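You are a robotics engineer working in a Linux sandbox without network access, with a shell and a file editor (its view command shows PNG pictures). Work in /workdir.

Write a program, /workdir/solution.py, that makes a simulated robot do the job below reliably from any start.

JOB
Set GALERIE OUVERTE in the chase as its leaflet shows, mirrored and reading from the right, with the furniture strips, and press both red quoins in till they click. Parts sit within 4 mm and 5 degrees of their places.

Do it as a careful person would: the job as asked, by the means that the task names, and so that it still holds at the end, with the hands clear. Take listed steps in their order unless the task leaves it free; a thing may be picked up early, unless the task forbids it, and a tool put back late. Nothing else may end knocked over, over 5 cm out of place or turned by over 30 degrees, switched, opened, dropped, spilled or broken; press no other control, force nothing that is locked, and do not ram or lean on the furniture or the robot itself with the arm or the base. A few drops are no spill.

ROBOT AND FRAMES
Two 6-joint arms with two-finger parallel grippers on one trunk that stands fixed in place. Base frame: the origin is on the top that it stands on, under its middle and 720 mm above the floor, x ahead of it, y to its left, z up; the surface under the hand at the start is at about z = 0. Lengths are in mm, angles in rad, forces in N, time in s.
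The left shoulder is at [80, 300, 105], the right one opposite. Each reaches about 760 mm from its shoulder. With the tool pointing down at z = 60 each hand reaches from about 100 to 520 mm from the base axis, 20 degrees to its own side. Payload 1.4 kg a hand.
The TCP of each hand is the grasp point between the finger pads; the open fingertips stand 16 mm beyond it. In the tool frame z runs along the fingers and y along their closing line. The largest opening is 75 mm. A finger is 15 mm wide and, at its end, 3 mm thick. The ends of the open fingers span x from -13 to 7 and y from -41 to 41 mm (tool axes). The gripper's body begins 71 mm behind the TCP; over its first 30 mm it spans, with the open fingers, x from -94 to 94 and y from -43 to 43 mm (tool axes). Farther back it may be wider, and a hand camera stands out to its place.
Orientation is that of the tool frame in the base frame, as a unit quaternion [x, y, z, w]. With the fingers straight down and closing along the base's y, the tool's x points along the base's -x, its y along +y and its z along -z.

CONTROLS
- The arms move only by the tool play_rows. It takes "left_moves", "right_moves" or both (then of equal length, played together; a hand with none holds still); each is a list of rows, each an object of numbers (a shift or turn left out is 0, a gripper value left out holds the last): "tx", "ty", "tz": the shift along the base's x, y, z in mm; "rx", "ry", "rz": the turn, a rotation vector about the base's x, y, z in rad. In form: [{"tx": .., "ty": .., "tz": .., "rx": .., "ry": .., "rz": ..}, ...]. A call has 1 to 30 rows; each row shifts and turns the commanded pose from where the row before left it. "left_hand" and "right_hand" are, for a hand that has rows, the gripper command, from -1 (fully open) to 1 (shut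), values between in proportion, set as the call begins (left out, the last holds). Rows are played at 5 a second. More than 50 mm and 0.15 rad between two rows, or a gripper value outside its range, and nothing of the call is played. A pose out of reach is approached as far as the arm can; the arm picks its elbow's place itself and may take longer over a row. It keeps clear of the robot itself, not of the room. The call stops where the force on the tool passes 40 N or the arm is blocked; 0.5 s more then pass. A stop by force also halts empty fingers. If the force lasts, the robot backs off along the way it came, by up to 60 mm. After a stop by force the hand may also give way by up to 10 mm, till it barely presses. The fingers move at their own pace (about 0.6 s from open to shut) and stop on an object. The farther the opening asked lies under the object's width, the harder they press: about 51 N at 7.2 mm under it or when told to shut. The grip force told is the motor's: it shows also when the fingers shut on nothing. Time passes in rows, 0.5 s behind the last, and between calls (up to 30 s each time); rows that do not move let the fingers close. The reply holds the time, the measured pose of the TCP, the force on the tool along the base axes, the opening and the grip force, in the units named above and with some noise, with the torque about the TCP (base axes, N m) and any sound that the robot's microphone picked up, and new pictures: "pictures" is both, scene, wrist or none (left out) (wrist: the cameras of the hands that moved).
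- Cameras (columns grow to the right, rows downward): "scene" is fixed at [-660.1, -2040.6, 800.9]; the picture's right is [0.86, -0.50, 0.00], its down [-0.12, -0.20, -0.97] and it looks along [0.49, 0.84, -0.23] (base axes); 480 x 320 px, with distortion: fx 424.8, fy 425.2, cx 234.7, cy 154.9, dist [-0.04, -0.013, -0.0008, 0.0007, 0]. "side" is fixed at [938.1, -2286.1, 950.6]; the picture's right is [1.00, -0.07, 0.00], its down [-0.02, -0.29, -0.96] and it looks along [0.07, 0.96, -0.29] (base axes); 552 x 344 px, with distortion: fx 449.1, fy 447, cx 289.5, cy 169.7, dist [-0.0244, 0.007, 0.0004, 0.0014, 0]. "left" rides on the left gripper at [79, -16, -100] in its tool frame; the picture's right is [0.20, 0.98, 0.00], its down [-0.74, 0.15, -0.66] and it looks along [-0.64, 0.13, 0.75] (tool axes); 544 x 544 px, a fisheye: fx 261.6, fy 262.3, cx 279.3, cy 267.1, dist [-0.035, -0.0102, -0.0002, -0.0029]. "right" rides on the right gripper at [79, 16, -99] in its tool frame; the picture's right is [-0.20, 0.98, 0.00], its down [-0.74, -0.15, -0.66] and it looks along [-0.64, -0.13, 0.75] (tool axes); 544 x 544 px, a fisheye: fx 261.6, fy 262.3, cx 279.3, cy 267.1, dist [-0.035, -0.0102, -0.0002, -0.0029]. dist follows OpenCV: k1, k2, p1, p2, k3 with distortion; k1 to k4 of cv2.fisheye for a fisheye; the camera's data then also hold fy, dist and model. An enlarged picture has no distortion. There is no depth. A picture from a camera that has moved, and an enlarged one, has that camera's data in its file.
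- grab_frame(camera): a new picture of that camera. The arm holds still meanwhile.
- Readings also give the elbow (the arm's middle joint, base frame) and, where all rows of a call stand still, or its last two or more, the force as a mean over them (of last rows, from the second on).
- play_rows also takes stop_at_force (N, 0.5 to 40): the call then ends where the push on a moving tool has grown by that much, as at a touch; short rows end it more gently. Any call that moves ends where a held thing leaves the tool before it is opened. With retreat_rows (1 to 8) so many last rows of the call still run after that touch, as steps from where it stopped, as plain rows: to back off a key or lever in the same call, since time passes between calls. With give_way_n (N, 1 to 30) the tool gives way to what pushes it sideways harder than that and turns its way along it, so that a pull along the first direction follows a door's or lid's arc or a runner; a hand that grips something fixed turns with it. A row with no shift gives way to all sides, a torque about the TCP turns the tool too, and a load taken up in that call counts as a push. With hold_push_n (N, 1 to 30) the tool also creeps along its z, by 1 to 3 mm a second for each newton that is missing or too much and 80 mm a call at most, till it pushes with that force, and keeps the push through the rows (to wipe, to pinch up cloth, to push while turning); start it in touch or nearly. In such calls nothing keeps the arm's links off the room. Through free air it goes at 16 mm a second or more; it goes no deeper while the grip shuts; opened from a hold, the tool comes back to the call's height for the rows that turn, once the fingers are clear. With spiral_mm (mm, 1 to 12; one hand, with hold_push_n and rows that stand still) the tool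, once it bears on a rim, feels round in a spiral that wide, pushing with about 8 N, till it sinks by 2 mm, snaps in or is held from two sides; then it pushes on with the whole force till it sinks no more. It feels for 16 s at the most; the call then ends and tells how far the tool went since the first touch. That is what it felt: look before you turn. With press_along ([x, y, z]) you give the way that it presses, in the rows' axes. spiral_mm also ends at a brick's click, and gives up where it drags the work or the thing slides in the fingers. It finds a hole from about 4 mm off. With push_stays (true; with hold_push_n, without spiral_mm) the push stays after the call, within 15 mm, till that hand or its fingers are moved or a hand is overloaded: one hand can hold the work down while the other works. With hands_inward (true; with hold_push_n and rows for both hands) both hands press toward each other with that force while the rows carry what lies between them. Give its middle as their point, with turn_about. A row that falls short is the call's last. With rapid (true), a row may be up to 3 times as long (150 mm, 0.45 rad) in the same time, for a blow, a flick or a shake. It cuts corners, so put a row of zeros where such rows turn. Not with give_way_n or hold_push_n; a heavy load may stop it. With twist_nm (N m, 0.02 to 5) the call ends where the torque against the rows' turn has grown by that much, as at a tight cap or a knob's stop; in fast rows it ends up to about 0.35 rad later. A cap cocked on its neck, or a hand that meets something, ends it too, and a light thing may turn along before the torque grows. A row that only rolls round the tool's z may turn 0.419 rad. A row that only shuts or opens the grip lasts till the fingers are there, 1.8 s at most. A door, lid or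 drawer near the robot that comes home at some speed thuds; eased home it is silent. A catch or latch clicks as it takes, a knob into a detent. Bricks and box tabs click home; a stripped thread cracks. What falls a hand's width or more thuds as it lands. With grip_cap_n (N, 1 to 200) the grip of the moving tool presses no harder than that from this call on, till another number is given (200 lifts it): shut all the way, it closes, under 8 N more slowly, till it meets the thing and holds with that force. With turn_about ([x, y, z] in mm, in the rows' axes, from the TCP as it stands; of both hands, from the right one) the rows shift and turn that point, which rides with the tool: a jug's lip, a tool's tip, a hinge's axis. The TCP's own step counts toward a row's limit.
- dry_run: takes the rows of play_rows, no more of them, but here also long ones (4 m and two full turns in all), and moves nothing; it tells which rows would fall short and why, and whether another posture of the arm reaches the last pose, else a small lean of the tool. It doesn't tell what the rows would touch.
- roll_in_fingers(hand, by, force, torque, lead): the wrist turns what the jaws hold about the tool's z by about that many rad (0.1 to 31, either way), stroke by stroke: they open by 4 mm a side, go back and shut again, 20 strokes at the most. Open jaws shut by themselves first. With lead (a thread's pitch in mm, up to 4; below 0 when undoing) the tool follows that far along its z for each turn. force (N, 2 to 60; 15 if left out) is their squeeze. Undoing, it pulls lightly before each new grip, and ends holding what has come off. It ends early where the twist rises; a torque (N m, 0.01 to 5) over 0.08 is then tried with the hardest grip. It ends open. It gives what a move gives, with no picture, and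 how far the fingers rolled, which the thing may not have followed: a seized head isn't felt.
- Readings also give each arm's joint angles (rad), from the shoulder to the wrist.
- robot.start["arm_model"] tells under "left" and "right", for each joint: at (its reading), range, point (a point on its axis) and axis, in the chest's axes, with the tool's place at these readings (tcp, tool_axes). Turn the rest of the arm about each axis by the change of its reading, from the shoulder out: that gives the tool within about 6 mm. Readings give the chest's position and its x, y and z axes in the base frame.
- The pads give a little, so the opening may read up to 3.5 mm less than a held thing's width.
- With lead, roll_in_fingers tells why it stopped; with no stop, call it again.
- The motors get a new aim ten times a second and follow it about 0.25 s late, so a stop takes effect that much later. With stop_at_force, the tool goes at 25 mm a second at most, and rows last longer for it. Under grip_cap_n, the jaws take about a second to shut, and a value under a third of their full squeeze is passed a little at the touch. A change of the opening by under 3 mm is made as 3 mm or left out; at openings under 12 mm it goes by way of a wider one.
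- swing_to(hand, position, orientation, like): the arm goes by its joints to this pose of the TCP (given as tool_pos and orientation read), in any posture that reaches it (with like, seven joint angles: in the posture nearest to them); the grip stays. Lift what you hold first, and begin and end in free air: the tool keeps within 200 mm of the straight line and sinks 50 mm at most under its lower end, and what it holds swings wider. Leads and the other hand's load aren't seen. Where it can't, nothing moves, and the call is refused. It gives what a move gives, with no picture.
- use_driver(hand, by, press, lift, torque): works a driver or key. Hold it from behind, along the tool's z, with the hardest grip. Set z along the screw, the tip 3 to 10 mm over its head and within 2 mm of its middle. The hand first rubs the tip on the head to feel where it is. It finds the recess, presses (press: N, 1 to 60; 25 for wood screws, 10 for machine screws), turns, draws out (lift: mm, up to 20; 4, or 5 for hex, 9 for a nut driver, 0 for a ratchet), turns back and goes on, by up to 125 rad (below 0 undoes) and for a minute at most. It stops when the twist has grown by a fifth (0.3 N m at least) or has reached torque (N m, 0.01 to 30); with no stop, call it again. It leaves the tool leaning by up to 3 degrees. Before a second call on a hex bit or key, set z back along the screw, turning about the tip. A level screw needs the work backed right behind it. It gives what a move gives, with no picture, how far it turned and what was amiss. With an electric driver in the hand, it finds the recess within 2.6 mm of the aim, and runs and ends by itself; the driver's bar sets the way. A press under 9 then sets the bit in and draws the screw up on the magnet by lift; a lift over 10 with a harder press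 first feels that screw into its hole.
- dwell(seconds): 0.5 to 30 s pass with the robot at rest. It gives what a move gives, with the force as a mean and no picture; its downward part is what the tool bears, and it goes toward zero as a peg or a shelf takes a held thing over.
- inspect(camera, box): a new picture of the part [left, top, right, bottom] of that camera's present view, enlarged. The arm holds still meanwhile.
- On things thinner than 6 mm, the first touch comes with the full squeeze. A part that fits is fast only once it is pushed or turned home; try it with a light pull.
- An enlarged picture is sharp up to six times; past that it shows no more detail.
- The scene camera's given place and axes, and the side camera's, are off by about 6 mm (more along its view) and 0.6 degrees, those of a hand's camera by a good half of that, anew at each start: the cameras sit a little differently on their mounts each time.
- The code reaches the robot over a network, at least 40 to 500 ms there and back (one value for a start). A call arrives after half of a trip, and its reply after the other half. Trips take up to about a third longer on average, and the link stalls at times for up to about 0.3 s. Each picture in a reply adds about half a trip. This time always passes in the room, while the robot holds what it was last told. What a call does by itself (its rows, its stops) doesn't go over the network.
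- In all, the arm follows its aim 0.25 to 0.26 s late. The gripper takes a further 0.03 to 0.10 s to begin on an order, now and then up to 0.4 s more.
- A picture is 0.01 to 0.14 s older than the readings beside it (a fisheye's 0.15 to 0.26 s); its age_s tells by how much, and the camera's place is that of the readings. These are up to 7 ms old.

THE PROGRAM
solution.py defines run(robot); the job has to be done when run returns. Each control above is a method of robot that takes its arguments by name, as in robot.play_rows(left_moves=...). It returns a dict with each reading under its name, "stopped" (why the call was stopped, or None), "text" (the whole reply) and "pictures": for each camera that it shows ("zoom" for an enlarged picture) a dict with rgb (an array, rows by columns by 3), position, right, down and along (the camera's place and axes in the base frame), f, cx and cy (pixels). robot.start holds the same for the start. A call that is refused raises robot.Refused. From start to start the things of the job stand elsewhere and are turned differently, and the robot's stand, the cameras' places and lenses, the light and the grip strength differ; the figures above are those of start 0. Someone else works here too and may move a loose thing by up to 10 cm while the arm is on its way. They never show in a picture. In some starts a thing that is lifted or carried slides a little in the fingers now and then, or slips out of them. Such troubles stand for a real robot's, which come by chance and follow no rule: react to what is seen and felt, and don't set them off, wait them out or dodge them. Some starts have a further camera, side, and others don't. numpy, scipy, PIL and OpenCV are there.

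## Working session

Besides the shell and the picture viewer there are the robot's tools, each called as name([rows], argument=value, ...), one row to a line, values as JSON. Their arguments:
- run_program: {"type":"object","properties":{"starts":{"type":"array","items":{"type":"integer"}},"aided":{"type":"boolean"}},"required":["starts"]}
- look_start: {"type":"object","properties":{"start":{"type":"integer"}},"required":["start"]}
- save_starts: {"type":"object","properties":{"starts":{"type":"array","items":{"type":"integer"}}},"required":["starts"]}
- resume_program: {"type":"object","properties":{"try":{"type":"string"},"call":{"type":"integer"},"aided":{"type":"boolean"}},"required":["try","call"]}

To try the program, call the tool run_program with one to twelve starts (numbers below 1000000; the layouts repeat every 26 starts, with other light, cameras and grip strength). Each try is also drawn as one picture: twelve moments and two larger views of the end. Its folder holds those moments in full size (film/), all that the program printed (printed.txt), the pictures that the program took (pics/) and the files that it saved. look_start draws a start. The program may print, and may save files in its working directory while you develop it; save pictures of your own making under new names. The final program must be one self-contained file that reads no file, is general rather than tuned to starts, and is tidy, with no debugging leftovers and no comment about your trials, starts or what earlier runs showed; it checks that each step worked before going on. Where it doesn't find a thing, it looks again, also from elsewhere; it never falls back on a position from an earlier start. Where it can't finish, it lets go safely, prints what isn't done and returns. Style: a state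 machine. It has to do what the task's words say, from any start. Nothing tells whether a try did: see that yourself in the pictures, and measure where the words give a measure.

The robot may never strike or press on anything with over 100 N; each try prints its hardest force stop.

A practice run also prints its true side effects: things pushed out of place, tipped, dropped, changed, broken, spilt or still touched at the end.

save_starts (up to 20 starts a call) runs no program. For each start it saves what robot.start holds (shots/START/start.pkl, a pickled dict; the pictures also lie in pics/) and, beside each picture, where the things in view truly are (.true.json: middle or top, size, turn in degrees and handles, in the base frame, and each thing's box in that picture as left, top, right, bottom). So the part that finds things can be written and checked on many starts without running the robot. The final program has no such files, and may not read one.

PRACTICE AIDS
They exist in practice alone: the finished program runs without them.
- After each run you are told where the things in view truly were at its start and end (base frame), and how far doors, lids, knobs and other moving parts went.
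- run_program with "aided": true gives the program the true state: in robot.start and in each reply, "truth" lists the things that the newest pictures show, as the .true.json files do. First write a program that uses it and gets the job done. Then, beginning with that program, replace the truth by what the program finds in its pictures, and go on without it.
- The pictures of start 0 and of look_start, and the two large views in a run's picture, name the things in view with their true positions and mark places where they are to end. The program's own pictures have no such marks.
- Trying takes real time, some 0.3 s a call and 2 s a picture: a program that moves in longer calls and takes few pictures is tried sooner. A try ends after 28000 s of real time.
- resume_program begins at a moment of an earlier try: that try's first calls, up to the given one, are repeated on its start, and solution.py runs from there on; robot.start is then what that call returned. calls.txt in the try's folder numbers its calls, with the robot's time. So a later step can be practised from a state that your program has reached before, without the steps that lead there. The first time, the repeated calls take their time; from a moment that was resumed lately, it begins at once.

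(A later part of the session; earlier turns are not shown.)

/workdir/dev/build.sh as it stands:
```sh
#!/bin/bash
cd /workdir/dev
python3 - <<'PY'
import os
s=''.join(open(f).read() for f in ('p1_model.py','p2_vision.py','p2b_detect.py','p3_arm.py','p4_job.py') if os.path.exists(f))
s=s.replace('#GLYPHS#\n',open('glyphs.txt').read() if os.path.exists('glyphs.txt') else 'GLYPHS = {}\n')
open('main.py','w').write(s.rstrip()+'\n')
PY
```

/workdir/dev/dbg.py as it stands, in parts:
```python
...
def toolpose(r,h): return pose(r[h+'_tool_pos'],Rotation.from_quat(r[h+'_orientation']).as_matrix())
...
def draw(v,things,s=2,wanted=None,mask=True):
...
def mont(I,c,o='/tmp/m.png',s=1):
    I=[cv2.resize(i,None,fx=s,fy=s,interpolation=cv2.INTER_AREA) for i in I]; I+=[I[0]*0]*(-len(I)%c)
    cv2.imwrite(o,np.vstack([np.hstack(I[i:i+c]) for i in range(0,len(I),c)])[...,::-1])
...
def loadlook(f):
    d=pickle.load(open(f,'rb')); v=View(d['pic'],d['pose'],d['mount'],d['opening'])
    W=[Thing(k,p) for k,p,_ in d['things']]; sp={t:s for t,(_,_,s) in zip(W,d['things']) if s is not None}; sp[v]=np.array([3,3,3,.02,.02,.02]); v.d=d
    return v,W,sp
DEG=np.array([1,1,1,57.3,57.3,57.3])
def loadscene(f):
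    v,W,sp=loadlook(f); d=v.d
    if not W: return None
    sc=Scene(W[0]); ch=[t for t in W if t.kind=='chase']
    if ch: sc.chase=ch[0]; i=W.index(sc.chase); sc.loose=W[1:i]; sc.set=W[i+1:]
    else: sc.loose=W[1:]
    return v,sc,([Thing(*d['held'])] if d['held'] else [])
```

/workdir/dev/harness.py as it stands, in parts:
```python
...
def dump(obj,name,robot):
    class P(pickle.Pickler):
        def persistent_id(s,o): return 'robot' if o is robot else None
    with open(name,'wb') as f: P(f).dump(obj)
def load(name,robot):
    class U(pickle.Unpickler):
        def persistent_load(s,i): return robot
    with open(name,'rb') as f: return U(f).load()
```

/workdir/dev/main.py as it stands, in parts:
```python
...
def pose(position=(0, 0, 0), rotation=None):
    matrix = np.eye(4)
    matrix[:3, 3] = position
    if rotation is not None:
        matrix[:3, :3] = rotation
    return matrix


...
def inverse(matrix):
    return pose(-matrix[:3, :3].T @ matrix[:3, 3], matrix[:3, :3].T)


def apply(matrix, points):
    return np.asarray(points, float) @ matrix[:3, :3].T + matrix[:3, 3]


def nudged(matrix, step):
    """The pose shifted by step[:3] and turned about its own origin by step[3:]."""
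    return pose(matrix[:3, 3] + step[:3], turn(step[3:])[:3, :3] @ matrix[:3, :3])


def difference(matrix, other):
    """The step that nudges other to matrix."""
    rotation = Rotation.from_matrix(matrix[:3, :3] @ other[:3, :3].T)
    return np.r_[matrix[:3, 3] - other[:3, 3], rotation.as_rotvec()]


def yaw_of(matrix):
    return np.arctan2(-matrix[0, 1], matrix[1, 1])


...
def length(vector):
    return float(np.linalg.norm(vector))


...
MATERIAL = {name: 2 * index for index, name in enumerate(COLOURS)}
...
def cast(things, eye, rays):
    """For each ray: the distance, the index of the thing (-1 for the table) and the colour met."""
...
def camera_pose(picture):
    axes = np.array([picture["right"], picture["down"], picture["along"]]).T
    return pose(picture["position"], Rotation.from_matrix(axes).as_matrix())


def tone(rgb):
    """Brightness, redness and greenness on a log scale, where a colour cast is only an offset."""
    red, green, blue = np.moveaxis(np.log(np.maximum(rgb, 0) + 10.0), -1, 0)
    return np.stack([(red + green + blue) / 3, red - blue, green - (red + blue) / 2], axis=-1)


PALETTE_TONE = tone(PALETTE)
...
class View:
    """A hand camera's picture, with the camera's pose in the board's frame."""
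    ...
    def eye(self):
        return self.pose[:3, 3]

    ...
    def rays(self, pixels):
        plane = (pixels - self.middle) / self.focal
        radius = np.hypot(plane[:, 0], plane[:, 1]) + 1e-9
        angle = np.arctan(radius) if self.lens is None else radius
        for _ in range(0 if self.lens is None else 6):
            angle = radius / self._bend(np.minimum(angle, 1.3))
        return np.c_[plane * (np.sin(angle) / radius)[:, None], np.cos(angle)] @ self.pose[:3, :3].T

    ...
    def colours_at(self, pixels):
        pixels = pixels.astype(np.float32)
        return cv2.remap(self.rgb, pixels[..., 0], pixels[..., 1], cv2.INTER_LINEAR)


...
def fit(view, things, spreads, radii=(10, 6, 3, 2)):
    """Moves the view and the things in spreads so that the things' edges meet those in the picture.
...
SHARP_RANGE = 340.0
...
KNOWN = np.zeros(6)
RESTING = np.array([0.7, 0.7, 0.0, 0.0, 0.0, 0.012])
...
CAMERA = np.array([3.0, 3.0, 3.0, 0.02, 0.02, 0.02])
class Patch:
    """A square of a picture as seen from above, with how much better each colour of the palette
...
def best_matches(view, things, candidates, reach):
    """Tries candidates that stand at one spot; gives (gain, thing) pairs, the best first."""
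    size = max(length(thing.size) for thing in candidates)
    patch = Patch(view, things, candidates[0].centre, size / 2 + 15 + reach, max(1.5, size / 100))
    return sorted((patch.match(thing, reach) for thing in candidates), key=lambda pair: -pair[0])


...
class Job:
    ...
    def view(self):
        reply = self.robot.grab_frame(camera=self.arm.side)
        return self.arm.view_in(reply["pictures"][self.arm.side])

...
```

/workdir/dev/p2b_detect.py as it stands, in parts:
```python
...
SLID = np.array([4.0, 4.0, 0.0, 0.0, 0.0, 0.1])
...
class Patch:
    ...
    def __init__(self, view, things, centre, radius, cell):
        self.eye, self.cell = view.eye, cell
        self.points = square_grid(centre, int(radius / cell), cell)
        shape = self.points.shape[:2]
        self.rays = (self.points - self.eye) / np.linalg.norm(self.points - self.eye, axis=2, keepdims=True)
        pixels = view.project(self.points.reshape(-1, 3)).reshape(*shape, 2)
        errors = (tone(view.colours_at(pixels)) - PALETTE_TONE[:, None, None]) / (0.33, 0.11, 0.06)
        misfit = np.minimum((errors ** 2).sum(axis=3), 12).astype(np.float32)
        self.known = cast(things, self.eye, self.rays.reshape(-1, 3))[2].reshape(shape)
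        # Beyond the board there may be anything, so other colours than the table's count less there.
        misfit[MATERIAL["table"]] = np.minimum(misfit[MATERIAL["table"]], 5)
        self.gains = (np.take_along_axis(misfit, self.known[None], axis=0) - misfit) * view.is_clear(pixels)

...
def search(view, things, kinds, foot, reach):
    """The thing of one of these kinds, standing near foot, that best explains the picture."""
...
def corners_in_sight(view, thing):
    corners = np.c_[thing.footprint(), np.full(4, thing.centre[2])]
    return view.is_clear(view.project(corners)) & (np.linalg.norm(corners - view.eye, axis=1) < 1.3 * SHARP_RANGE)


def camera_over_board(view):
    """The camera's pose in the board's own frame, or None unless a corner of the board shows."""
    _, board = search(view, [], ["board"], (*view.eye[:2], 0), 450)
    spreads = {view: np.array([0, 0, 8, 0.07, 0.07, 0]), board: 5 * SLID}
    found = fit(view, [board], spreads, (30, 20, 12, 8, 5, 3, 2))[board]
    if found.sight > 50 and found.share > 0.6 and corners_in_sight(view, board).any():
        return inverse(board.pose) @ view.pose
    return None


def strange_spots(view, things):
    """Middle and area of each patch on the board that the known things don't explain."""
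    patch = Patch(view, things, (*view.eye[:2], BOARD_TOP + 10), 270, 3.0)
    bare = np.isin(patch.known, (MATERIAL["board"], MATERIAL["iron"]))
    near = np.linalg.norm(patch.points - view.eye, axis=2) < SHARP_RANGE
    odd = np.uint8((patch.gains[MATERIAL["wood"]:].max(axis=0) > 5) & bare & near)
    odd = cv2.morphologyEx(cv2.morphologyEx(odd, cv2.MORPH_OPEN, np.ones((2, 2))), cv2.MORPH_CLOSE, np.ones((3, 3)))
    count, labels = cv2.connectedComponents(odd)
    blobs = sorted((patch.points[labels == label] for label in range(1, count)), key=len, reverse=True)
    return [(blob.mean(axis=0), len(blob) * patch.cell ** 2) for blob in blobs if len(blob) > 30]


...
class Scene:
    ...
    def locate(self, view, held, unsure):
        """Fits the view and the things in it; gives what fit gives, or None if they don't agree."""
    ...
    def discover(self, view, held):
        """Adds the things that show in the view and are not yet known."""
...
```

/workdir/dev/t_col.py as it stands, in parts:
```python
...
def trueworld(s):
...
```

```bash
cd /workdir/dev; ./build.sh; cp main.py ../solution_fallback_v2.py; cat harness.py dbg.py; cat t_b.py t_survey.py t_id.py; ls ../runs; du -sh ../runs; df -h /workdir | tail -1
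```

```text
import sys,pickle,time,os
sys.path.insert(0,'/workdir/dev')
import numpy as np, cv2
class Proxy:
    """counts calls, keeps a log"""
    def __init__(s,robot,n=0): s._r=robot; s.n=n; s.start=robot.start; s.Refused=robot.Refused; s.t=robot.start.get('time_s',0)
    def __getattr__(s,k):
        f=getattr(s._r,k)
        def g(**kw):
            r=f(**kw); s.n+=1; s.t=r.get('time_s',s.t)
            if r.get('stopped') or 'out of reach' in r['text']: print('   !! call',s.n,k,'STOPPED',r['stopped'],[l for l in r['text'].split('\n') if 'reach' in l])
            for l in r['text'].split('\n'):
                if 'heard' in l.lower(): print('   !! call',s.n,l)
            s.last=r
            return r
        return g
def dump(obj,name,robot):
    class P(pickle.Pickler):
        def persistent_id(s,o): return 'robot' if o is robot else None
    with open(name,'wb') as f: P(f).dump(obj)
def load(name,robot):
    class U(pickle.Unpickler):
        def persistent_load(s,i): return robot
    with open(name,'rb') as f: return U(f).load()
import sys, pickle; sys.path.insert(0,'/workdir/dev')
import main as M
from main import *
np.set_printoptions(precision=2,suppress=True,linewidth=200)
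def campose(p):
    R=np.array([p['right'],p['down'],p['along']],float).T
    U,_,V=np.linalg.svd(R); return pose(p['position'],U@V)
def toolpose(r,h): return pose(r[h+'_tool_pos'],Rotation.from_quat(r[h+'_orientation']).as_matrix())
def mkview(e):
    p=list(e['r']['pictures'].values())[0]; C=campose(p); h=e['hand']; Tl=toolpose(e['last'],h)
    m=inverse(Tl)@C; mi=inverse(m); mi[:3,3]={'right':(-1.52,-4.8,129.5),'left':(-3.5,-4.95,124.7)}[h]; v=View(p,C,inverse(mi),e['last'][h+'_grip_width']); v.mount=inverse(mi); v.read=C.copy(); v.tool=Tl; v.q=np.array(e['last'][h+'_joint angles']); v.hand=h
    return v
def draw(v,things,s=2,wanted=None,mask=True):
    im=cv2.resize(v.picture['rgb'],None,fx=s,fy=s,interpolation=cv2.INTER_CUBIC).copy()
    if mask:
        cs,_=cv2.findContours(cv2.resize(v.clear,None,fx=s,fy=s,interpolation=cv2.INTER_NEAREST),cv2.RETR_LIST,cv2.CHAIN_APPROX_NONE)
        cv2.drawContours(im,cs,-1,(0,120,255),1)
    o,_,P,px,n,ch,w=expected_edges(v,things,wanted or things)
    if len(o):
        pl,me=find_edges(v,px,n,ch,2)
        ok=((np.abs(pl)<1)&(me>0.15)).any(1)
        for u,k in zip(px,ok):
            c=np.round((u+0.5)*s-0.5).astype(int); im[c[1]:c[1]+2,c[0]:c[0]+2]=(0,255,0) if k else (255,0,255)
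    return im[::-1,::-1]
def mont(I,c,o='/tmp/m.png',s=1):
    I=[cv2.resize(i,None,fx=s,fy=s,interpolation=cv2.INTER_AREA) for i in I]; I+=[I[0]*0]*(-len(I)%c)
    cv2.imwrite(o,np.vstack([np.hstack(I[i:i+c]) for i in range(0,len(I),c)])[...,::-1])
def rect(v,z,x0,x1,y0,y1,s):
    xs=np.arange(x1,x0,-1/s); ys=np.arange(y1,y0,-1/s); X,Y=np.meshgrid(xs,ys,indexing='ij')
    uv=v.project(np.c_[X.ravel(),Y.ravel(),np.full(X.size,z)]).astype(np.float32).reshape(*X.shape,2)
    return cv2.remap(v.picture['rgb'],uv[...,0],uv[...,1],cv2.INTER_CUBIC)
D=np.radians
START0=[('G',229,-344,-3),('A',307,251,0),('L',309,-344,3),('E',389,-344,-1),('R',227,251,2),('I',229,-404,-2),('E',387,316,1),('O',308,-284,-2),('U',387,251,1),('V',227,316,-3),('E',307,316,0),('R',388,-284,3),('T',228,-284,-1),('E',309,-404,2),('long strip',423,96,0),('long strip',423,-134,0),('short strip',473,216,0),('chase',288,-114,0),('quoin',459,-284,0),('quoin',459,-374,0)]
def world0(): return [Thing(k,flat(x,y,12,D(a))) for k,x,y,a in START0]+[Thing('board',flat(347.3,-43.3,0))]
FIX=np.zeros(6); CAM=np.array([8,8,8,.06,.06,.06])
def loadlook(f):
    d=pickle.load(open(f,'rb')); v=View(d['pic'],d['pose'],d['mount'],d['opening'])
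    W=[Thing(k,p) for k,p,_ in d['things']]; sp={t:s for t,(_,_,s) in zip(W,d['things']) if s is not None}; sp[v]=np.array([3,3,3,.02,.02,.02]); v.d=d
    return v,W,sp
DEG=np.array([1,1,1,57.3,57.3,57.3])
def loadscene(f):
    v,W,sp=loadlook(f); d=v.d
    if not W: return None
    sc=Scene(W[0]); ch=[t for t in W if t.kind=='chase']
    if ch: sc.chase=ch[0]; i=W.index(sc.chase); sc.loose=W[1:i]; sc.set=W[i+1:]
    else: sc.loose=W[1:]
    return v,sc,([Thing(*d['held'])] if d['held'] else [])
from dbg import *
from t_col import trueworld
import glob
def go(tag,v,tb):
    C=v.pose; c=camera_over_board(v)
    print(tag,'None' if c is None else (difference(tb@c,C)*DEG).round(0),end=' | ')
for f in sorted(glob.glob('../runs/017_start21/l*.pkl')): go(f[-7:-4],loadlook(f)[0],trueworld(21)[-1].pose)
print()
for s in range(28):
    st=pickle.load(open('/workdir/shots/%d/start.pkl'%s,'rb'))
    for h in('right','left'):
        p=st['pictures'][h]; C=camera_pose(p); m=inverse(toolpose(st,h))@C
        go('%d%s'%(s,h[0]),View(p,C,m,75),trueworld(s)[-1].pose)
    print()
from dbg import *
import glob,time
sc=None
for f in sorted(glob.glob(sys.argv[1]+'/l*.pkl'))[:int(sys.argv[2])]:
    v,W,sp=loadlook(f)
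    if not W: continue
    sc=sc or Scene(W[0]); old=list(sc.things); t0=time.time()
    q=sc.locate(v,[],{}); sc.forget_missing(v,q); sc.discover(v,[])
    print(f[-7:-4],'%.1fs'%(time.time()-t0),'NEW',[(t.kind,*t.pose[:2,3].round().tolist()) for t in sc.things if t not in old],'GONE',[(t.kind,*t.pose[:2,3].round().tolist()) for t in old if t not in sc.things],len(sc.things))
from dbg import *
import glob,re
from multiprocessing import Pool
cv2.setNumThreads(1)
def one(a):
    run,c,kind,xy=a
    v,sc,held=loadscene('../runs/%s/l%03d.pkl'%(run,c))
    part=min(sc.loose,key=lambda t:length(t.pose[:2,3]-xy)); q=sc.locate(v,[],{part:SLID})
    others=[t for t in sc.things if t is not part]; out=[]
    for k in LETTER_WIDTH:
        for fl in((0,) if k in'OI' else(0,np.pi)):
            t=MODELS[k].at(part.pose@turn((0,0,fl))); g,t=best_matches(v,others,[t],4.5)[0]
            f=fit(v,others+[t],{v:KNOWN,t:SLID},(5,3,2))[t]; out.append((k+("'" if fl else ''),g,g*f.share,g*(0.5+f.share)))
    me=[o for o in out if o[0]==kind][0]; rest=[o for o in out if o[0]!=kind]
    return run[-2:],c,kind,[(me[i],max(rest,key=lambda o:o[i])[0],max(o[i] for o in rest)) for i in(1,2,3)]
jobs=[]
for run in('016_start0','018_start21','018_start4','018_start5','017_start1','017_start2'):
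    T=open('../runs/%s/printed.txt'%run).read()
    for m in re.finditer(r'route \w+ ([A-Z]) \[\s*(\S+)\s+(\S+?)\s*\].*?look c(\d+)',T,re.S): jobs.append((run,int(m[4]),m[1],np.array([float(m[2]),float(m[3])])))
R=Pool(2).map(one,jobs); print(len(R))
for i,name in enumerate(('gain','g*share','g*(.5+share)')):
    print(name,['%s:%d %s/%s %.2f'%(r[0],r[1],r[2],r[3][i][1],r[3][i][2]/r[3][i][0]) for r in sorted(R,key=lambda r:-r[3][i][2]/r[3][i][0])[:10]])
002_start1
004_start0
005_start0
006_start0
007_start0
008_start0
009_start0
010_start0
011_start0
012_start0
013_start0
014_start0
015_start0
016_start0
017_start1
017_start2
017_start21
018_start21
018_start3
018_start4
018_start5
2.3G	../runs
/dev/vda        252G  3.9G   78G   5% /
```

View /workdir/start0/pics/000_right.png

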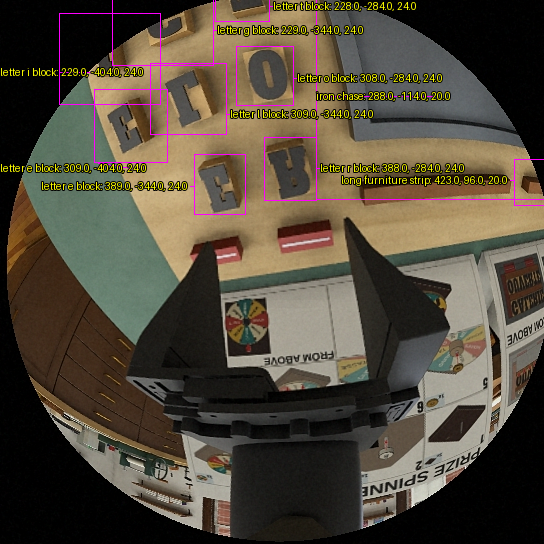

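```bash
cd /workdir/dev; python3 - <<'E'
import re
s=open('p2b_detect.py').read()
old=s[s.index("        errors = (tone(view.colours_at(pixels))"):s.index("        self.gains = ")]
new='''        errors = (tone(view.colours_at(pixels)) - PALETTE_TONE[:, None, None]) / (0.33, 0.11, 0.06)
        self.known = cast(things, self.eye, self.rays.reshape(-1, 3))[2].reshape(shape)
        # Where nothing is known there may be anything, so a colour that doesn't fit counts less there.
        most = np.where(self.known == MATERIAL["table"], 5, 12)
        misfit = np.minimum((errors ** 2).sum(axis=3), most).astype(np.float32)
'''
s=s.replace(old,new)
open('p2b_detect.py','w').write(s)
E
./build.sh
cat t_col.py | head -30
cat > t_b2.py <<'E'
from dbg import *
from t_col import trueworld
import glob
from multiprocessing import Pool
cv2.setNumThreads(1)
def go(a):
    tag,s,f=a
    if f.endswith('.pkl'): v=loadlook(f)[0]
    else:
        st=pickle.load(open('/workdir/shots/%d/start.pkl'%s,'rb')); p=st['pictures'][f]; C=camera_pose(p); v=View(p,C,inverse(toolpose(st,f))@C,75)
    tb=trueworld(s)[-1].pose; C=v.pose
    _, board = search(v, [], ["board"], (*v.eye[:2], 0), 450)
    spreads = {v: np.array([0, 0, 8, 0.07, 0.07, 0]), board: 5 * SLID}
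    found = fit(v, [board], spreads, (30, 20, 12, 8, 5, 3, 2))[board]
    c=inverse(board.pose)@v.pose
    return '%s %s %s %d'%(tag,np.array(found),(difference(tb@c,C)*DEG).round(0),corners_in_sight(v,board).sum())
jobs=[]
for r in sorted(glob.glob('../runs/01[678]_*')):
    s=int(r.split('start')[1])
    for f in sorted(glob.glob(r+'/l*.pkl'))[:8]:
        if not pickle.load(open(f,'rb'))['things']: jobs.append((r[8:]+f[-7:-4],s,f))
jobs+=[('%d%s'%(s,h[0]),s,h) for s in range(28) for h in('right','left')]
for l in Pool(2).map(go,jobs): print(l)
E
python3 t_b2.py
```

```text
from dbg import *
import json,glob
def trueworld(s):
    for f in glob.glob('/workdir/shots/%d/pics/*.true.json'%s):
        j=json.load(open(f))
        for t in (j if isinstance(j,list) else j['things']):
            if 'chase' in t['name']: tr=t
    c=tr['centre']; F=flat(c[0],c[1],0,D(tr['yaw']+90))@inverse(flat(288,-114,0))
    W=world0()
    for t in W: t.pose=F@t.pose
    return W
if __name__=='__main__':
  out={}
  for s in range(28):
    st=pickle.load(open('/workdir/shots/%d/start.pkl'%s,'rb')); W=trueworld(s)
    for h in('right','left'):
        p=st['pictures'][h]; C=camera_pose(p); m=inverse(toolpose(st,h))@C; v=View(p,C,m,75)
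        gain=v.rgb[400,270]/np.maximum(p['rgb'][400,270],1)
        sp={t:RESTING*2 for t in W}; sp[v]=3*CAMERA
        q=fit(v,W,sp,(30,24,18,12,7,4,2)); n=sum(a.sight for a in q.values()); sh=sum(a.sight*a.share for a in q.values())/n
        yy,xx=np.nonzero(v.clear); rays=v.rays(np.c_[xx,yy].astype(float)); d,o,c=cast(W,v.eye,rays)
        P=v.eye+d[:,None]*rays; ok=(d<330)&(P[:,0]<500)&(np.abs(P[:,1]+45)<470)
        lab=np.full(v.clear.shape,-1); lab[yy[ok],xx[ok]]=c[ok]; med={}
        for name,i in [(k+sfx,MATERIAL[k]+j) for k in MATERIAL for j,sfx in((0,''),(1,'_s'))]:
            mk=cv2.erode(np.uint8(lab==i),np.ones((5,5)))>0
            if mk.sum()>20: med[name]=np.median(p['rgb'][mk],axis=0)
        out[s,h]=med
        print(s,h[0],'%.2f'%sh,'wb',(med['board']*gain).round(),*['%s %s'%(k,med[k].astype(int)) for k in('board','table','iron','ink') if k in med])
  pickle.dump(out,open('/tmp/cols.pkl','wb'))
016_start0002 [106.45   1.     1.  ] [ 9.  9. -1. -2. -1. -2.] 0
016_start0004 [113.55   1.     1.  ] [-3.  5.  2. -2. -2. -1.] 2
016_start0006 [116.99   1.     1.  ] [-2.  4.  1. -1.  2. -1.] 2
017_start1002 [155.09   1.     1.  ] [ 1.  4.  5.  0.  2. -1.] 1
017_start1004 [131.76   1.     1.  ] [ 1.  6.  5.  1.  2. -1.] 2
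017_start1006 [92.35  1.    1.  ] [ 9.  0.  0. -0. -0. -1.] 1
017_start2002 [143.48   1.     1.  ] [ 1.  2.  4. -0.  1.  1.] 1
017_start2004 [105.73   0.93   0.86] [-19.  -1.   0.   1.  -1.   1.] 2
017_start21002 [109.44   1.     1.  ] [12.  4.  1.  1.  0. -1.] 0
017_start21004 [110.98   1.     1.  ] [19.  3.  0.  1.  1. -1.] 1
017_start21006 [118.72   1.     1.  ] [ 9.  6.  0.  0.  1. -1.] 1
017_start21008 [148.47   0.92   0.73] [-3. -1.  2.  1. -1.  0.] 0
018_start21002 [109.73   1.     1.  ] [11.  4.  1.  1.  0. -1.] 0
018_start21004 [109.5   1.    1. ] [13.  1.  1.  1.  0. -0.] 1
018_start21006 [90.82  0.99  0.98] [ 1. -5. -0. -0.  0.  2.] 1
018_start3002 [109.45   1.     1.  ] [17. 10. -2. -1. -1. -3.] 0
018_start3004 [105.62   1.     1.  ] [14.  2. -0. -1. -1. -2.] 1
018_start3006 [132.45   0.6    0.37] [-80.  -4.   2.   3.  -3.  -2.] 2
018_start4002 [102.28   1.     1.  ] [-4.  1.  0. -1. -0. -0.] 0
018_start4004 [106.5   1.    1. ] [-3.  4. -0. -1. -0. -1.] 2
018_start4006 [95.01  1.    1.  ] [ 5.  4. -0. -1.  0. -3.] 1
018_start5002 [130.74   1.     1.  ] [ 0. -9.  5. -1.  2.  8.] 1
018_start5004 [115.46   1.     1.  ] [ 0. -8.  4. -1.  2.  8.] 2
018_start5006 [94.2  1.   1. ] [29.  2.  0. -0. -0. -1.] 1
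0r [112.97   1.     1.  ] [ 2. 13. -2. -2. -1. -2.] 0
0l [106.67   1.     1.  ] [-1.  9.  0. -1.  1. -2.] 1
1r [107.77   1.     1.  ] [ -2. -13.   0.   1.   1.   0.] 0
1l [98.67  1.    1.  ] [12.  1.  0.  0. -0. -0.] 1
2r [108.3   1.    1. ] [ 2. -2.  0.  0.  1.  1.] 0
2l [102.13   1.     1.  ] [-11.   0.  -0.   1.  -1.   0.] 1
3r [120.15   1.     1.  ] [-0. 21. -3. -1. -2. -2.] 1
3l [97.58  1.    1.  ] [-20.   2.  -0.   3.  -1.  -3.] 1
4r [112.48   1.     1.  ] [-5. -1. -2. -1. -0. -0.] 1
4l [101.53   1.     1.  ] [-0.  6.  0. -1.  1. -2.] 1
5r [101.73   1.     1.  ] [-7. -9.  0.  0.  1.  9.] 0
5l [106.66   1.     1.  ] [16. -2. -0.  0.  0.  1.] 1
6r [108.72   1.     1.  ] [-0.  0. -1. -1. -0.  1.] 0
6l [101.95   0.99   0.98] [  3. -10.  -0.   2.  -1.   2.] 1
7r [115.87   1.     1.  ] [ 8. 12.  3.  1.  2. -4.] 1
7l [100.29   1.     1.  ] [ 1. -2. -0.  1. -1.  1.] 1
8r [104.93   0.99   0.98] [-10. -22.   0.   0.  -1.   4.] 0
8l [103.22   1.     1.  ] [ 2.  2.  0. -2.  1.  3.] 1
9r [108.38   1.     1.  ] [ 1.  5.  1.  1.  0. -1.] 0
9l [103.02   1.     1.  ] [ 3.  7.  0. -2.  1. -1.] 1
10r [103.68   1.     1.  ] [-13. -10.  -0.   0.  -0.   3.] 0
10l [109.67   0.62   0.32] [-32.  -9.  -2.  -2.   1.   4.] 2
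11r [110.27   0.99   0.98] [10.  6.  2.  2.  2. -1.] 0
11l [103.31   1.     1.  ] [-13.   1.  -1.   3.  -2.  -3.] 1
12r [120.84   1.     1.  ] [10. 13. -1. -0. -1. -4.] 1
12l [102.06   1.     1.  ] [ 2. -5.  0.  1. -1.  3.] 1
13r [108.6    0.99   0.98] [-3.  4. -0. -0. -0.  0.] 0
13l [103.02   0.99   0.98] [ 3. 10.  0. -2.  2. -3.] 1
14r [116.61   0.99   0.99] [18. 22. -0.  0.  0. -7.] 0
14l [105.72   1.     1.  ] [ 9. -6. -0.  2. -1.  1.] 1
15r [108.83   1.     1.  ] [ 4.  1. -0.  1.  1. -2.] 0
15l [103.63   0.99   0.98] [-6. -3. -0.  1. -0. -2.] 1
16r [111.28   1.     1.  ] [-9.  9. -1. -0. -1. -4.] 0
16l [100.83   1.     1.  ] [ 5. -1.  0. -4.  2.  4.] 1
17r [109.26   1.     1.  ] [-1. -5.  3.  1.  2. -1.] 0
17l [97.44  1.    1.  ] [-7.  5. -0.  1. -0. -2.] 1
18r [107.43   1.     1.  ] [-5. -0. -0. -0.  0.  1.] 0
18l [103.55   1.     1.  ] [-8.  5.  0.  1. -1. -5.] 1
19r [107.74   1.     1.  ] [ 4. -0.  3.  2.  2. -2.] 1
19l [103.11   1.     1.  ] [-2. -5.  0. -0.  0.  3.] 1
20r [112.05   0.96   0.94] [-0. -3. -0. -2. -1. -2.] 0
20l [105.47   1.     1.  ] [-9.  5.  0. -0.  0. -3.] 1
21r [114.35   0.99   0.99] [ 1. 11.  1.  0.  0. -1.] 1
21l [99.41  1.    1.  ] [-4.  1.  0.  0. -0.  3.] 1
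22r [113.29   1.     1.  ] [ -1. -16.   5.   3.   4.  -1.] 1
22l [98.94  1.    1.  ] [-0.  1. -0.  0.  0. -1.] 1
23r [114.95   1.     1.  ] [ 0.  6. -2. -1. -1. -0.] 1
23l [102.5   1.    1. ] [ 4. -5.  0.  0. -0.  4.] 1
24r [108.65   1.     1.  ] [-0. -8.  2.  1.  2.  2.] 1
24l [105.2   1.    1. ] [-2.  3. -0.  1. -1. -3.] 1
25r [107.52   0.97   0.95] [ -8. -14.  -1.  -1.  -1.   5.] 1
25l [105.86   1.     1.  ] [-0.  2. -0.  1. -1. -0.] 1
26r [112.25   1.     1.  ] [-2.  8. -2. -2. -2. -2.] 0
26l [106.75   1.     1.  ] [ 6.  5.  0. -1.  2. -1.] 1
27r [107.15   1.     1.  ] [-0. -5.  1.  1.  1.  1.] 0
27l [97.99  1.    1.  ] [ 4. -1.  0.  1. -1. -1.] 1
```

```bash
cd /workdir/dev; cat > t_c.py <<'E'
from dbg import *
from t_col import trueworld
I=[]
for f,s in(('../runs/018_start3/l006.pkl',3),('left',10)):
    if f.endswith('.pkl'): v=loadlook(f)[0]
    else:
        st=pickle.load(open('/workdir/shots/%d/start.pkl'%s,'rb')); p=st['pictures'][f]; C=camera_pose(p); v=View(p,C,inverse(toolpose(st,f))@C,75)
    print('true',trueworld(s)[-1].pose[:3,3],np.degrees(yaw_of(trueworld(s)[-1].pose)))
    g, board = search(v, [], ["board"], (*v.eye[:2], 0), 450); print(g,board.pose[:3,3],np.degrees(yaw_of(board.pose)))
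    I.append(cv2.resize(draw(v,[board],1),(544,544)))
    P=Patch(v,[],(*v.eye[:2],6),700,4.0); G=P.gains[MATERIAL['board']]
    im=np.uint8(np.clip(128+25*G,0,255))[::-1,::-1]; I.append(cv2.resize(np.dstack([im]*3),(544,544)))
mont(I,2)
E
python3 t_c.py
```

```text
true [337.3 -72.3   0. ] -0.0
350570.22 [418.69 -64.62   0.  ] 6.000000000000056
true [361.3 -75.3   0. ] -0.0
279709.6 [372.55 -62.64   0.  ] -3.749999999999948
```

View /tmp/m.png

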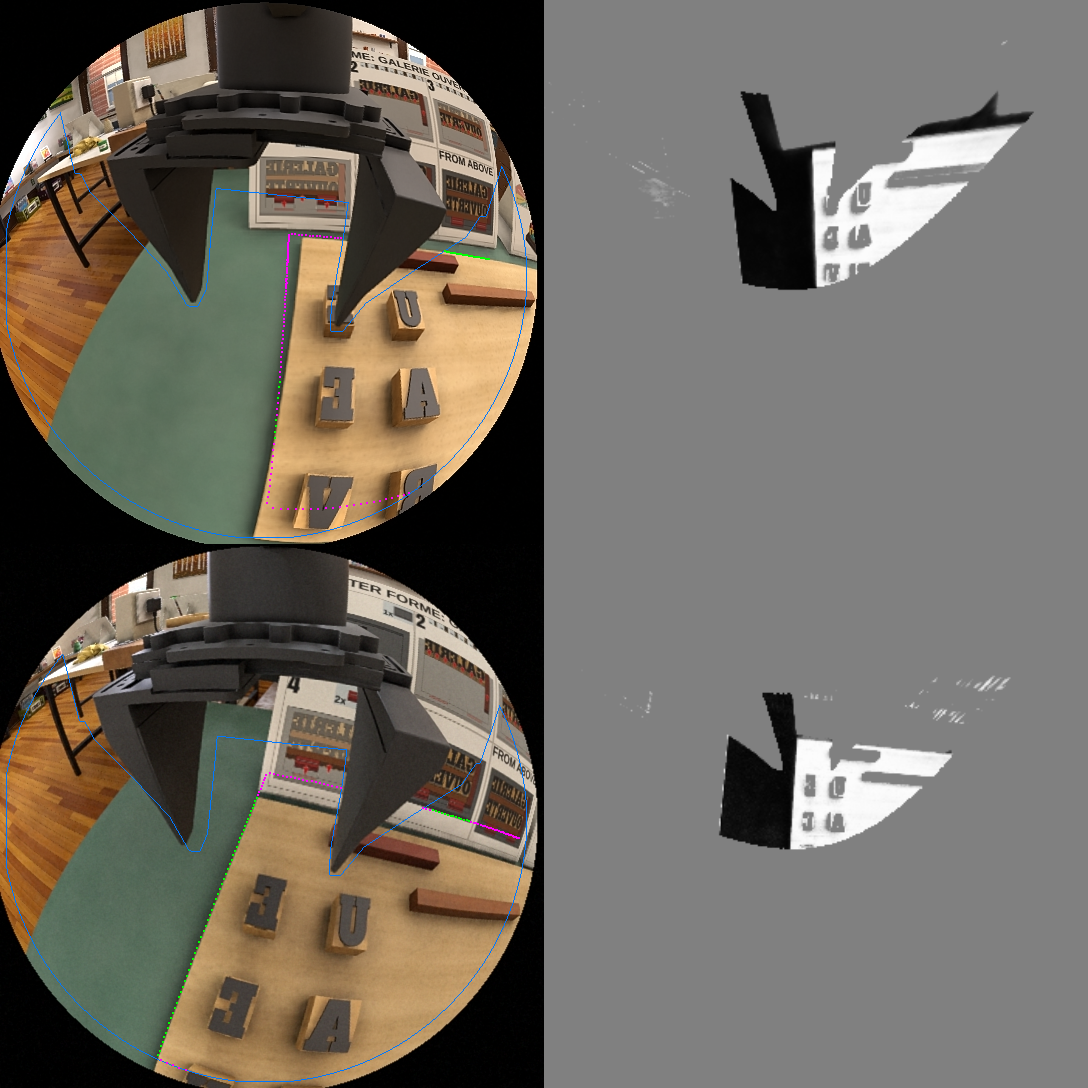

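```bash
cd /workdir/dev; cat > t_c.py <<'E'
from dbg import *
from t_col import trueworld
from multiprocessing import Pool
cv2.setNumThreads(1)
def go(a):
    f,s=a
    if f.endswith('.pkl'): v=loadlook(f)[0]
    else:
        st=pickle.load(open('/workdir/shots/%d/start.pkl'%s,'rb')); p=st['pictures'][f]; C=camera_pose(p); v=View(p,C,inverse(toolpose(st,f))@C,75)
    C=v.pose; best=None
    for tx in(0,-.08,.08):
      for ty in(0,-.08,.08):
        W=trueworld(s); v.pose=nudged(C,np.r_[0,0,0,tx,ty,0])
        sp={t:RESTING for t in W}; sp[W[-1]]=KNOWN; sp[v]=3*CAMERA
        q=fit(v,W,sp,(30,24,18,12,7,4,2)); n=sum(a.sight for a in q.values()); sh=sum(a.sight*a.share for a in q.values())/n
        if best is None or sh>best[0]: best=(sh,v.pose)
        if sh>.8: break
      if sh>.8: break
    return '%s %d %.2f %s'%(f[-12:],s,best[0],(difference(best[1],C)*DEG).round(0))
for l in Pool(2).map(go,[('../runs/018_start3/l006.pkl',3)]+[(h,s) for s in range(28) for h in('left','right')]): print(l)
E
python3 t_c.py
```

```text
rt3/l006.pkl 3 0.89 [ 4. -5.  6.  3.  5. -2.]
left 0 0.91 [ 6.  5.  5. -1.  3. -1.]
right 0 0.97 [-7.  5. -1. -1. -3. -1.]
left 1 0.94 [ 1.  1.  3. -0. -1. -1.]
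right 1 0.95 [-1. -2.  7.  0.  2. -1.]
left 2 0.94 [-5. -2.  3.  2.  1.  1.]
right 2 0.92 [6. 0. 1. 0. 1. 1.]
left 3 0.93 [10. -4.  5.  4.  4. -2.]
right 3 0.93 [-5.  1. -9.  1. -4. -1.]
left 4 0.92 [-8.  7.  2. -1. -0. -3.]
right 4 0.92 [ 4.  1. -5. -1.  1. -1.]
left 5 0.91 [-9.  5. -1. -2. -4. -1.]
right 5 0.96 [ 3. -9. -4.  0.  1.  8.]
left 6 0.95 [ -9. -10.   3.   2.  -2.   1.]
right 6 0.91 [-1. -2. -1. -0. -0.  1.]
left 7 0.93 [-11.   0.   0.   1.  -2.   0.]
right 7 0.90 [ 8.  1.  0.  2.  2. -3.]
left 8 0.94 [-1.  3. -2. -2. -0.  2.]
right 8 0.92 [-1. -5.  8. -2.  2.  3.]
left 9 0.94 [ 1.  5.  7. -2.  2. -1.]
right 9 0.95 [-4. -0.  1.  1. -0. -1.]
left 10 0.92 [ 8. -4. -6. -3. -1.  3.]
right 10 0.87 [ 3. -1. -3. -1.  2.  1.]
left 11 0.90 [-3. -3.  4.  3.  1. -2.]
right 11 0.95 [ 2. -0.  4.  3.  1.  0.]
left 12 0.94 [-1. -6.  4.  1. -1.  3.]
right 12 0.95 [ 0. -1.  1.  2. -2. -2.]
left 13 0.91 [-5.  7.  9. -2.  2. -3.]
right 13 0.91 [ 3.  7.  0. -1.  1.  0.]
left 14 0.95 [-4. -3. -3.  1. -4.  1.]
right 14 0.93 [-3. -6. -1.  4. -3. -3.]
left 15 0.91 [-3. -3. -0.  1.  0. -2.]
right 15 0.94 [-2. -6.  0.  2. -0. -1.]
left 16 0.94 [11. -3.  6. -3.  4.  4.]
right 16 0.93 [-7.  6. -3. -0. -1. -3.]
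left 17 0.95 [ 3.  3.  5.  1.  2. -2.]
right 17 0.94 [ 1. -2.  5.  1.  2. -2.]
left 18 0.90 [-3.  4.  2.  2. -0. -5.]
right 18 0.95 [ 0. -0. -1. -0.  1.  0.]
left 19 0.91 [ 2. -6.  2. -0.  1.  3.]
right 19 0.95 [ 4. -7.  1.  3.  2. -1.]
left 20 0.91 [ 1.  3.  1.  0.  2. -2.]
right 20 0.95 [ 3. -0.  2. -2. -1. -2.]
left 21 0.94 [-4.  1.  2.  0.  0.  3.]
right 21 0.93 [-3.  1.  2.  2. -0.  0.]
left 22 0.94 [-6.  1.  1.  0. -0. -1.]
right 22 0.93 [10.  5. 11.  0.  6. -3.]
left 23 0.95 [-7. -2. -2. -0. -2.  3.]
right 23 0.91 [-2.  3. -0. -1. -1.  0.]
left 24 0.90 [-1.  3. -2.  1. -1. -3.]
right 24 0.95 [5. 0. 5. 0. 3. 1.]
left 25 0.89 [-4.  5. -4.  0. -2. -1.]
right 25 0.94 [13.  6.  2. -4.  3.  3.]
left 26 0.90 [ 8.  1.  6. -1.  3. -1.]
right 26 0.95 [-11.   4.   1.  -1.  -3.  -1.]
left 27 0.95 [-2. -1.  3.  1. -1. -1.]
right 27 0.94 [5. 0. 2. 0. 2. 0.]
```

```bash
cd /workdir/dev; python3 - <<'E'
s=open('p2b_detect.py').read()
old=s[s.index("def camera_over_board(view):"):s.index("def strange_spots")]
new='''def camera_over_board(view):
    """The camera's pose in the board's own frame, or None unless a corner of the board shows."""
    as_read = view.pose
    for tilt in ((0, 0), (0, 0.09), (0, -0.09), (0.09, 0), (-0.09, 0)):
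        view.pose = nudged(as_read, np.r_[0, 0, 0, tilt, 0])
        _, board = search(view, [], ["board"], (*view.eye[:2], 0), 450)
        spreads = {view: np.array([0, 0, 8, 0.07, 0.07, 0]), board: 5 * SLID}
        found = fit(view, [board], spreads, (30, 20, 12, 8, 5, 3, 2))[board]
        if found.sight > 50 and found.both_ways > 0.75 and corners_in_sight(view, board).any():
            return inverse(board.pose) @ view.pose
    return None


'''
s=s.replace(old,new)
open('p2b_detect.py','w').write(s)
E
./build.sh
cat > t_b2.py <<'E'
from dbg import *
import glob,time
from multiprocessing import Pool
cv2.setNumThreads(1)
def go(f):
    v,sc,held=loadscene(f); q=sc.locate(v,[],{})
    if q is None: return f+' lost'
    sc.discover(v,[])
    sp={t:SLID for t in sc.things}; sp[sc.board]=KNOWN; sp[v]=3*CAMERA
    a=v.pose; fit(v,sc.things,sp,(4,3,2)); true=v.pose
    v.pose=raw=v.d['read']@v.d['mount']; t0=time.time()
    c=camera_over_board(v)
    return '%s %s eye %s raw %s first %s got %s %.1fs'%(f[8:],v.d['side'][0],apply(inverse(sc.board.pose),true[:3,3]).round(),(difference(raw,true)*DEG).round(0),(difference(a,true)*DEG).round(0),None if c is None else (difference(sc.board.pose@c,true)*DEG).round(0),time.time()-t0)
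jobs=[]
for r in sorted(glob.glob('../runs/01[678]_*')):
    n={'left':0,'right':0}
    for f in sorted(glob.glob(r+'/l*.pkl'))[:14]:
        d=pickle.load(open(f,'rb'))
        if d['things'] and n[d['side']]<1: jobs.append(f); n[d['side']]+=1
for l in Pool(2).map(go,jobs): print(l)
E
python3 t_b2.py
```

```text
016_start0/l008.pkl r eye [-140. -253.  199.] raw [3. 0. 2. 1. 3. 1.] first [ 1.  1.  1. -0.  0. -0.] got [ 0.  1.  0. -0.  0. -0.] 0.3s
016_start0/l017.pkl l eye [-129.  263.  205.] raw [-5. -2. -5. -0. -3.  1.] first [-1.  1. -1. -0. -0. -0.] got [-2.  1. -2. -0. -0. -0.] 0.3s
017_start1/l009.pkl r eye [-141. -251.  201.] raw [ 2. -0. -4. -1. -2.  0.] first [ 1.  1.  1. -0.  0. -0.] got [ 1.  0.  1. -0.  0. -0.] 0.7s
017_start1/l018.pkl l eye [-145.  266.  206.] raw [ 9.  2. -0.  0.  2. -0.] first [-1.  1. -2.  0. -0.  0.] got [-1.  1. -3.  0. -0. -0.] 0.3s
017_start2/l007.pkl r eye [-134. -251.  199.] raw [ 1. -2. -4. -0. -1.  1.] first [ 0.  0.  0. -0.  0. -0.] got [ 0.  0. -0. -0.  0. -0.] 0.3s
017_start2/l016.pkl l eye [-125.  264.  204.] raw [-13.  -0.   0.  -2.  -0.   1.] first [-2.  1. -2. -0. -0. -0.] got [-1.  1. -1. -0. -0. -0.] 0.3s
018_start21/l009.pkl r eye [-153. -251.  202.] raw [13. -2. -2. -1.  1.  1.] first [ 0.  1.  0. -0.  0. -0.] got [-0. -0. -1. -0. -0. -0.] 0.3s
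018_start21/l018.pkl l eye [-146.  267.  206.] raw [ 6.  1. -3. -0. -0. -2.] first [-1.  1. -2.  0. -0.  0.] got [-2.  2. -3. -0. -1. -0.] 0.3s
018_start3/l009.pkl r eye [-138. -256.  195.] raw [-3. -7.  2.  1.  2.  9.] first [ 1. -1. -0.  0.  0.  0.] got [-16.  -2.  -0.   1.  -1.   1.] 0.3s
../runs/018_start3/l018.pkl lost
018_start4/l009.pkl r eye [-131. -256.  196.] raw [-2.  0. -2.  1. -1.  0.] first [-0. -0. -0.  0. -0. -0.] got [ 0.  0.  0. -0.  0. -0.] 0.3s
018_start4/l018.pkl l eye [-147.  263.  204.] raw [ 7. -1. -2.  1. -0.  2.] first [-1.  1. -1. -0. -0.  0.] got [-2.  1. -3.  0. -1. -0.] 0.3s
018_start5/l009.pkl r eye [-131. -248.  195.] raw [  8.   8.  -3.   1.  -2. -11.] first [ 1.  1.  0. -0.  0. -0.] got [ 1.  1.  0. -0.  0. -0.] 0.3s
018_start5/l018.pkl l eye [-173.  266.  204.] raw [34.  2.  1.  2.  4. -1.] first [-0.  2. -2. -0. -0.  0.] got [-2.  3. -4. -0. -1. -0.] 0.3s
```

```bash
cd /workdir/dev; cat > t_gone.py <<'E'
from dbg import *
import glob,time
from multiprocessing import Pool
cv2.setNumThreads(1)
def go(f):
    r=loadscene(f)
    if not r: return []
    v,sc,held=r; q=sc.locate(v,held,{})
    if q is None: return []
    out=[]
    for t in sc.loose+([sc.chase] if sc.chase else []):
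        s=q[t]; d=length(t.centre-v.eye)
        if s.sight>25 and d<SHARP_RANGE:
            g=None
            if s.both_ways<0.5:
                others=[o for o in sc.things+held if o is not t]
                g=best_matches(v,others,[t],3)[0][0]/(t.size[0]*t.size[1])
            out.append((f[8:],t.kind,d,*s,g))
    return out
fs=[f for r in('016_start0','018_start21','018_start4','018_start5','017_start2') for f in sorted(glob.glob('../runs/%s/l*.pkl'%r))]
R=[x for l in Pool(2).map(go,fs) for x in l]
print(len(fs),len(R))
for x in R:
    if x[-1] is not None and x[5]<0.42: print('%s %-11s d %.0f sight %.0f share %.2f both %.2f gain %.1f'%x)
pickle.dump(R,open('/tmp/gone.pkl','wb'))
E
time python3 t_gone.py
```

```text
516 1814
016_start0/l010.pkl long strip  d 229 sight 293 share 0.52 both 0.11 gain 3.0
016_start0/l012.pkl long strip  d 235 sight 268 share 0.58 both 0.13 gain -0.2
016_start0/l014.pkl long strip  d 294 sight 144 share 0.90 both 0.20 gain 5.2
016_start0/l014.pkl long strip  d 304 sight 201 share 0.69 both 0.13 gain 6.5
018_start21/l101.pkl V           d 207 sight 87 share 0.42 both 0.41 gain 9.1
018_start21/l113.pkl V           d 207 sight 110 share 0.47 both 0.30 gain 10.4
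018_start21/l129.pkl V           d 207 sight 109 share 0.50 both 0.33 gain 10.3
018_start21/l345.pkl chase       d 207 sight 194 share 0.53 both 0.41 gain 1.3
018_start21/l418.pkl chase       d 206 sight 194 share 0.53 both 0.41 gain 1.2
018_start21/l555.pkl chase       d 268 sight 46 share 0.39 both 0.32 gain 0.1
018_start21/l638.pkl chase       d 218 sight 376 share 0.56 both 0.39 gain -1.7
018_start4/l073.pkl T           d 158 sight 37 share 0.54 both 0.37 gain 2.5
018_start4/l105.pkl O           d 153 sight 27 share 0.41 both 0.41 gain 2.3
018_start4/l301.pkl T           d 156 sight 28 share 0.41 both 0.33 gain 2.5
018_start4/l354.pkl R           d 218 sight 56 share 0.39 both 0.23 gain 7.9
018_start5/l034.pkl long strip  d 155 sight 290 share 0.43 both 0.38 gain 8.9
018_start5/l034.pkl R           d 312 sight 39 share 0.57 both 0.29 gain 16.0
018_start5/l034.pkl short strip d 164 sight 192 share 0.72 both 0.27 gain 11.4
018_start5/l070.pkl T           d 157 sight 41 share 0.59 both 0.40 gain 2.9
018_start5/l093.pkl chase       d 204 sight 90 share 0.89 both 0.36 gain 3.1
018_start5/l231.pkl long strip  d 165 sight 286 share 0.40 both 0.35 gain 10.3
018_start5/l294.pkl R           d 310 sight 25 share 0.17 both 0.03 gain 11.0
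018_start5/l319.pkl R           d 205 sight 81 share 0.58 both 0.17 gain 15.4
018_start5/l333.pkl chase       d 190 sight 79 share 0.90 both 0.30 gain 1.9
018_start5/l369.pkl R           d 299 sight 40 share 0.05 both 0.03 gain 11.6
real	2m21.360s
user	4m40.367s
sys	0m0.318s
```

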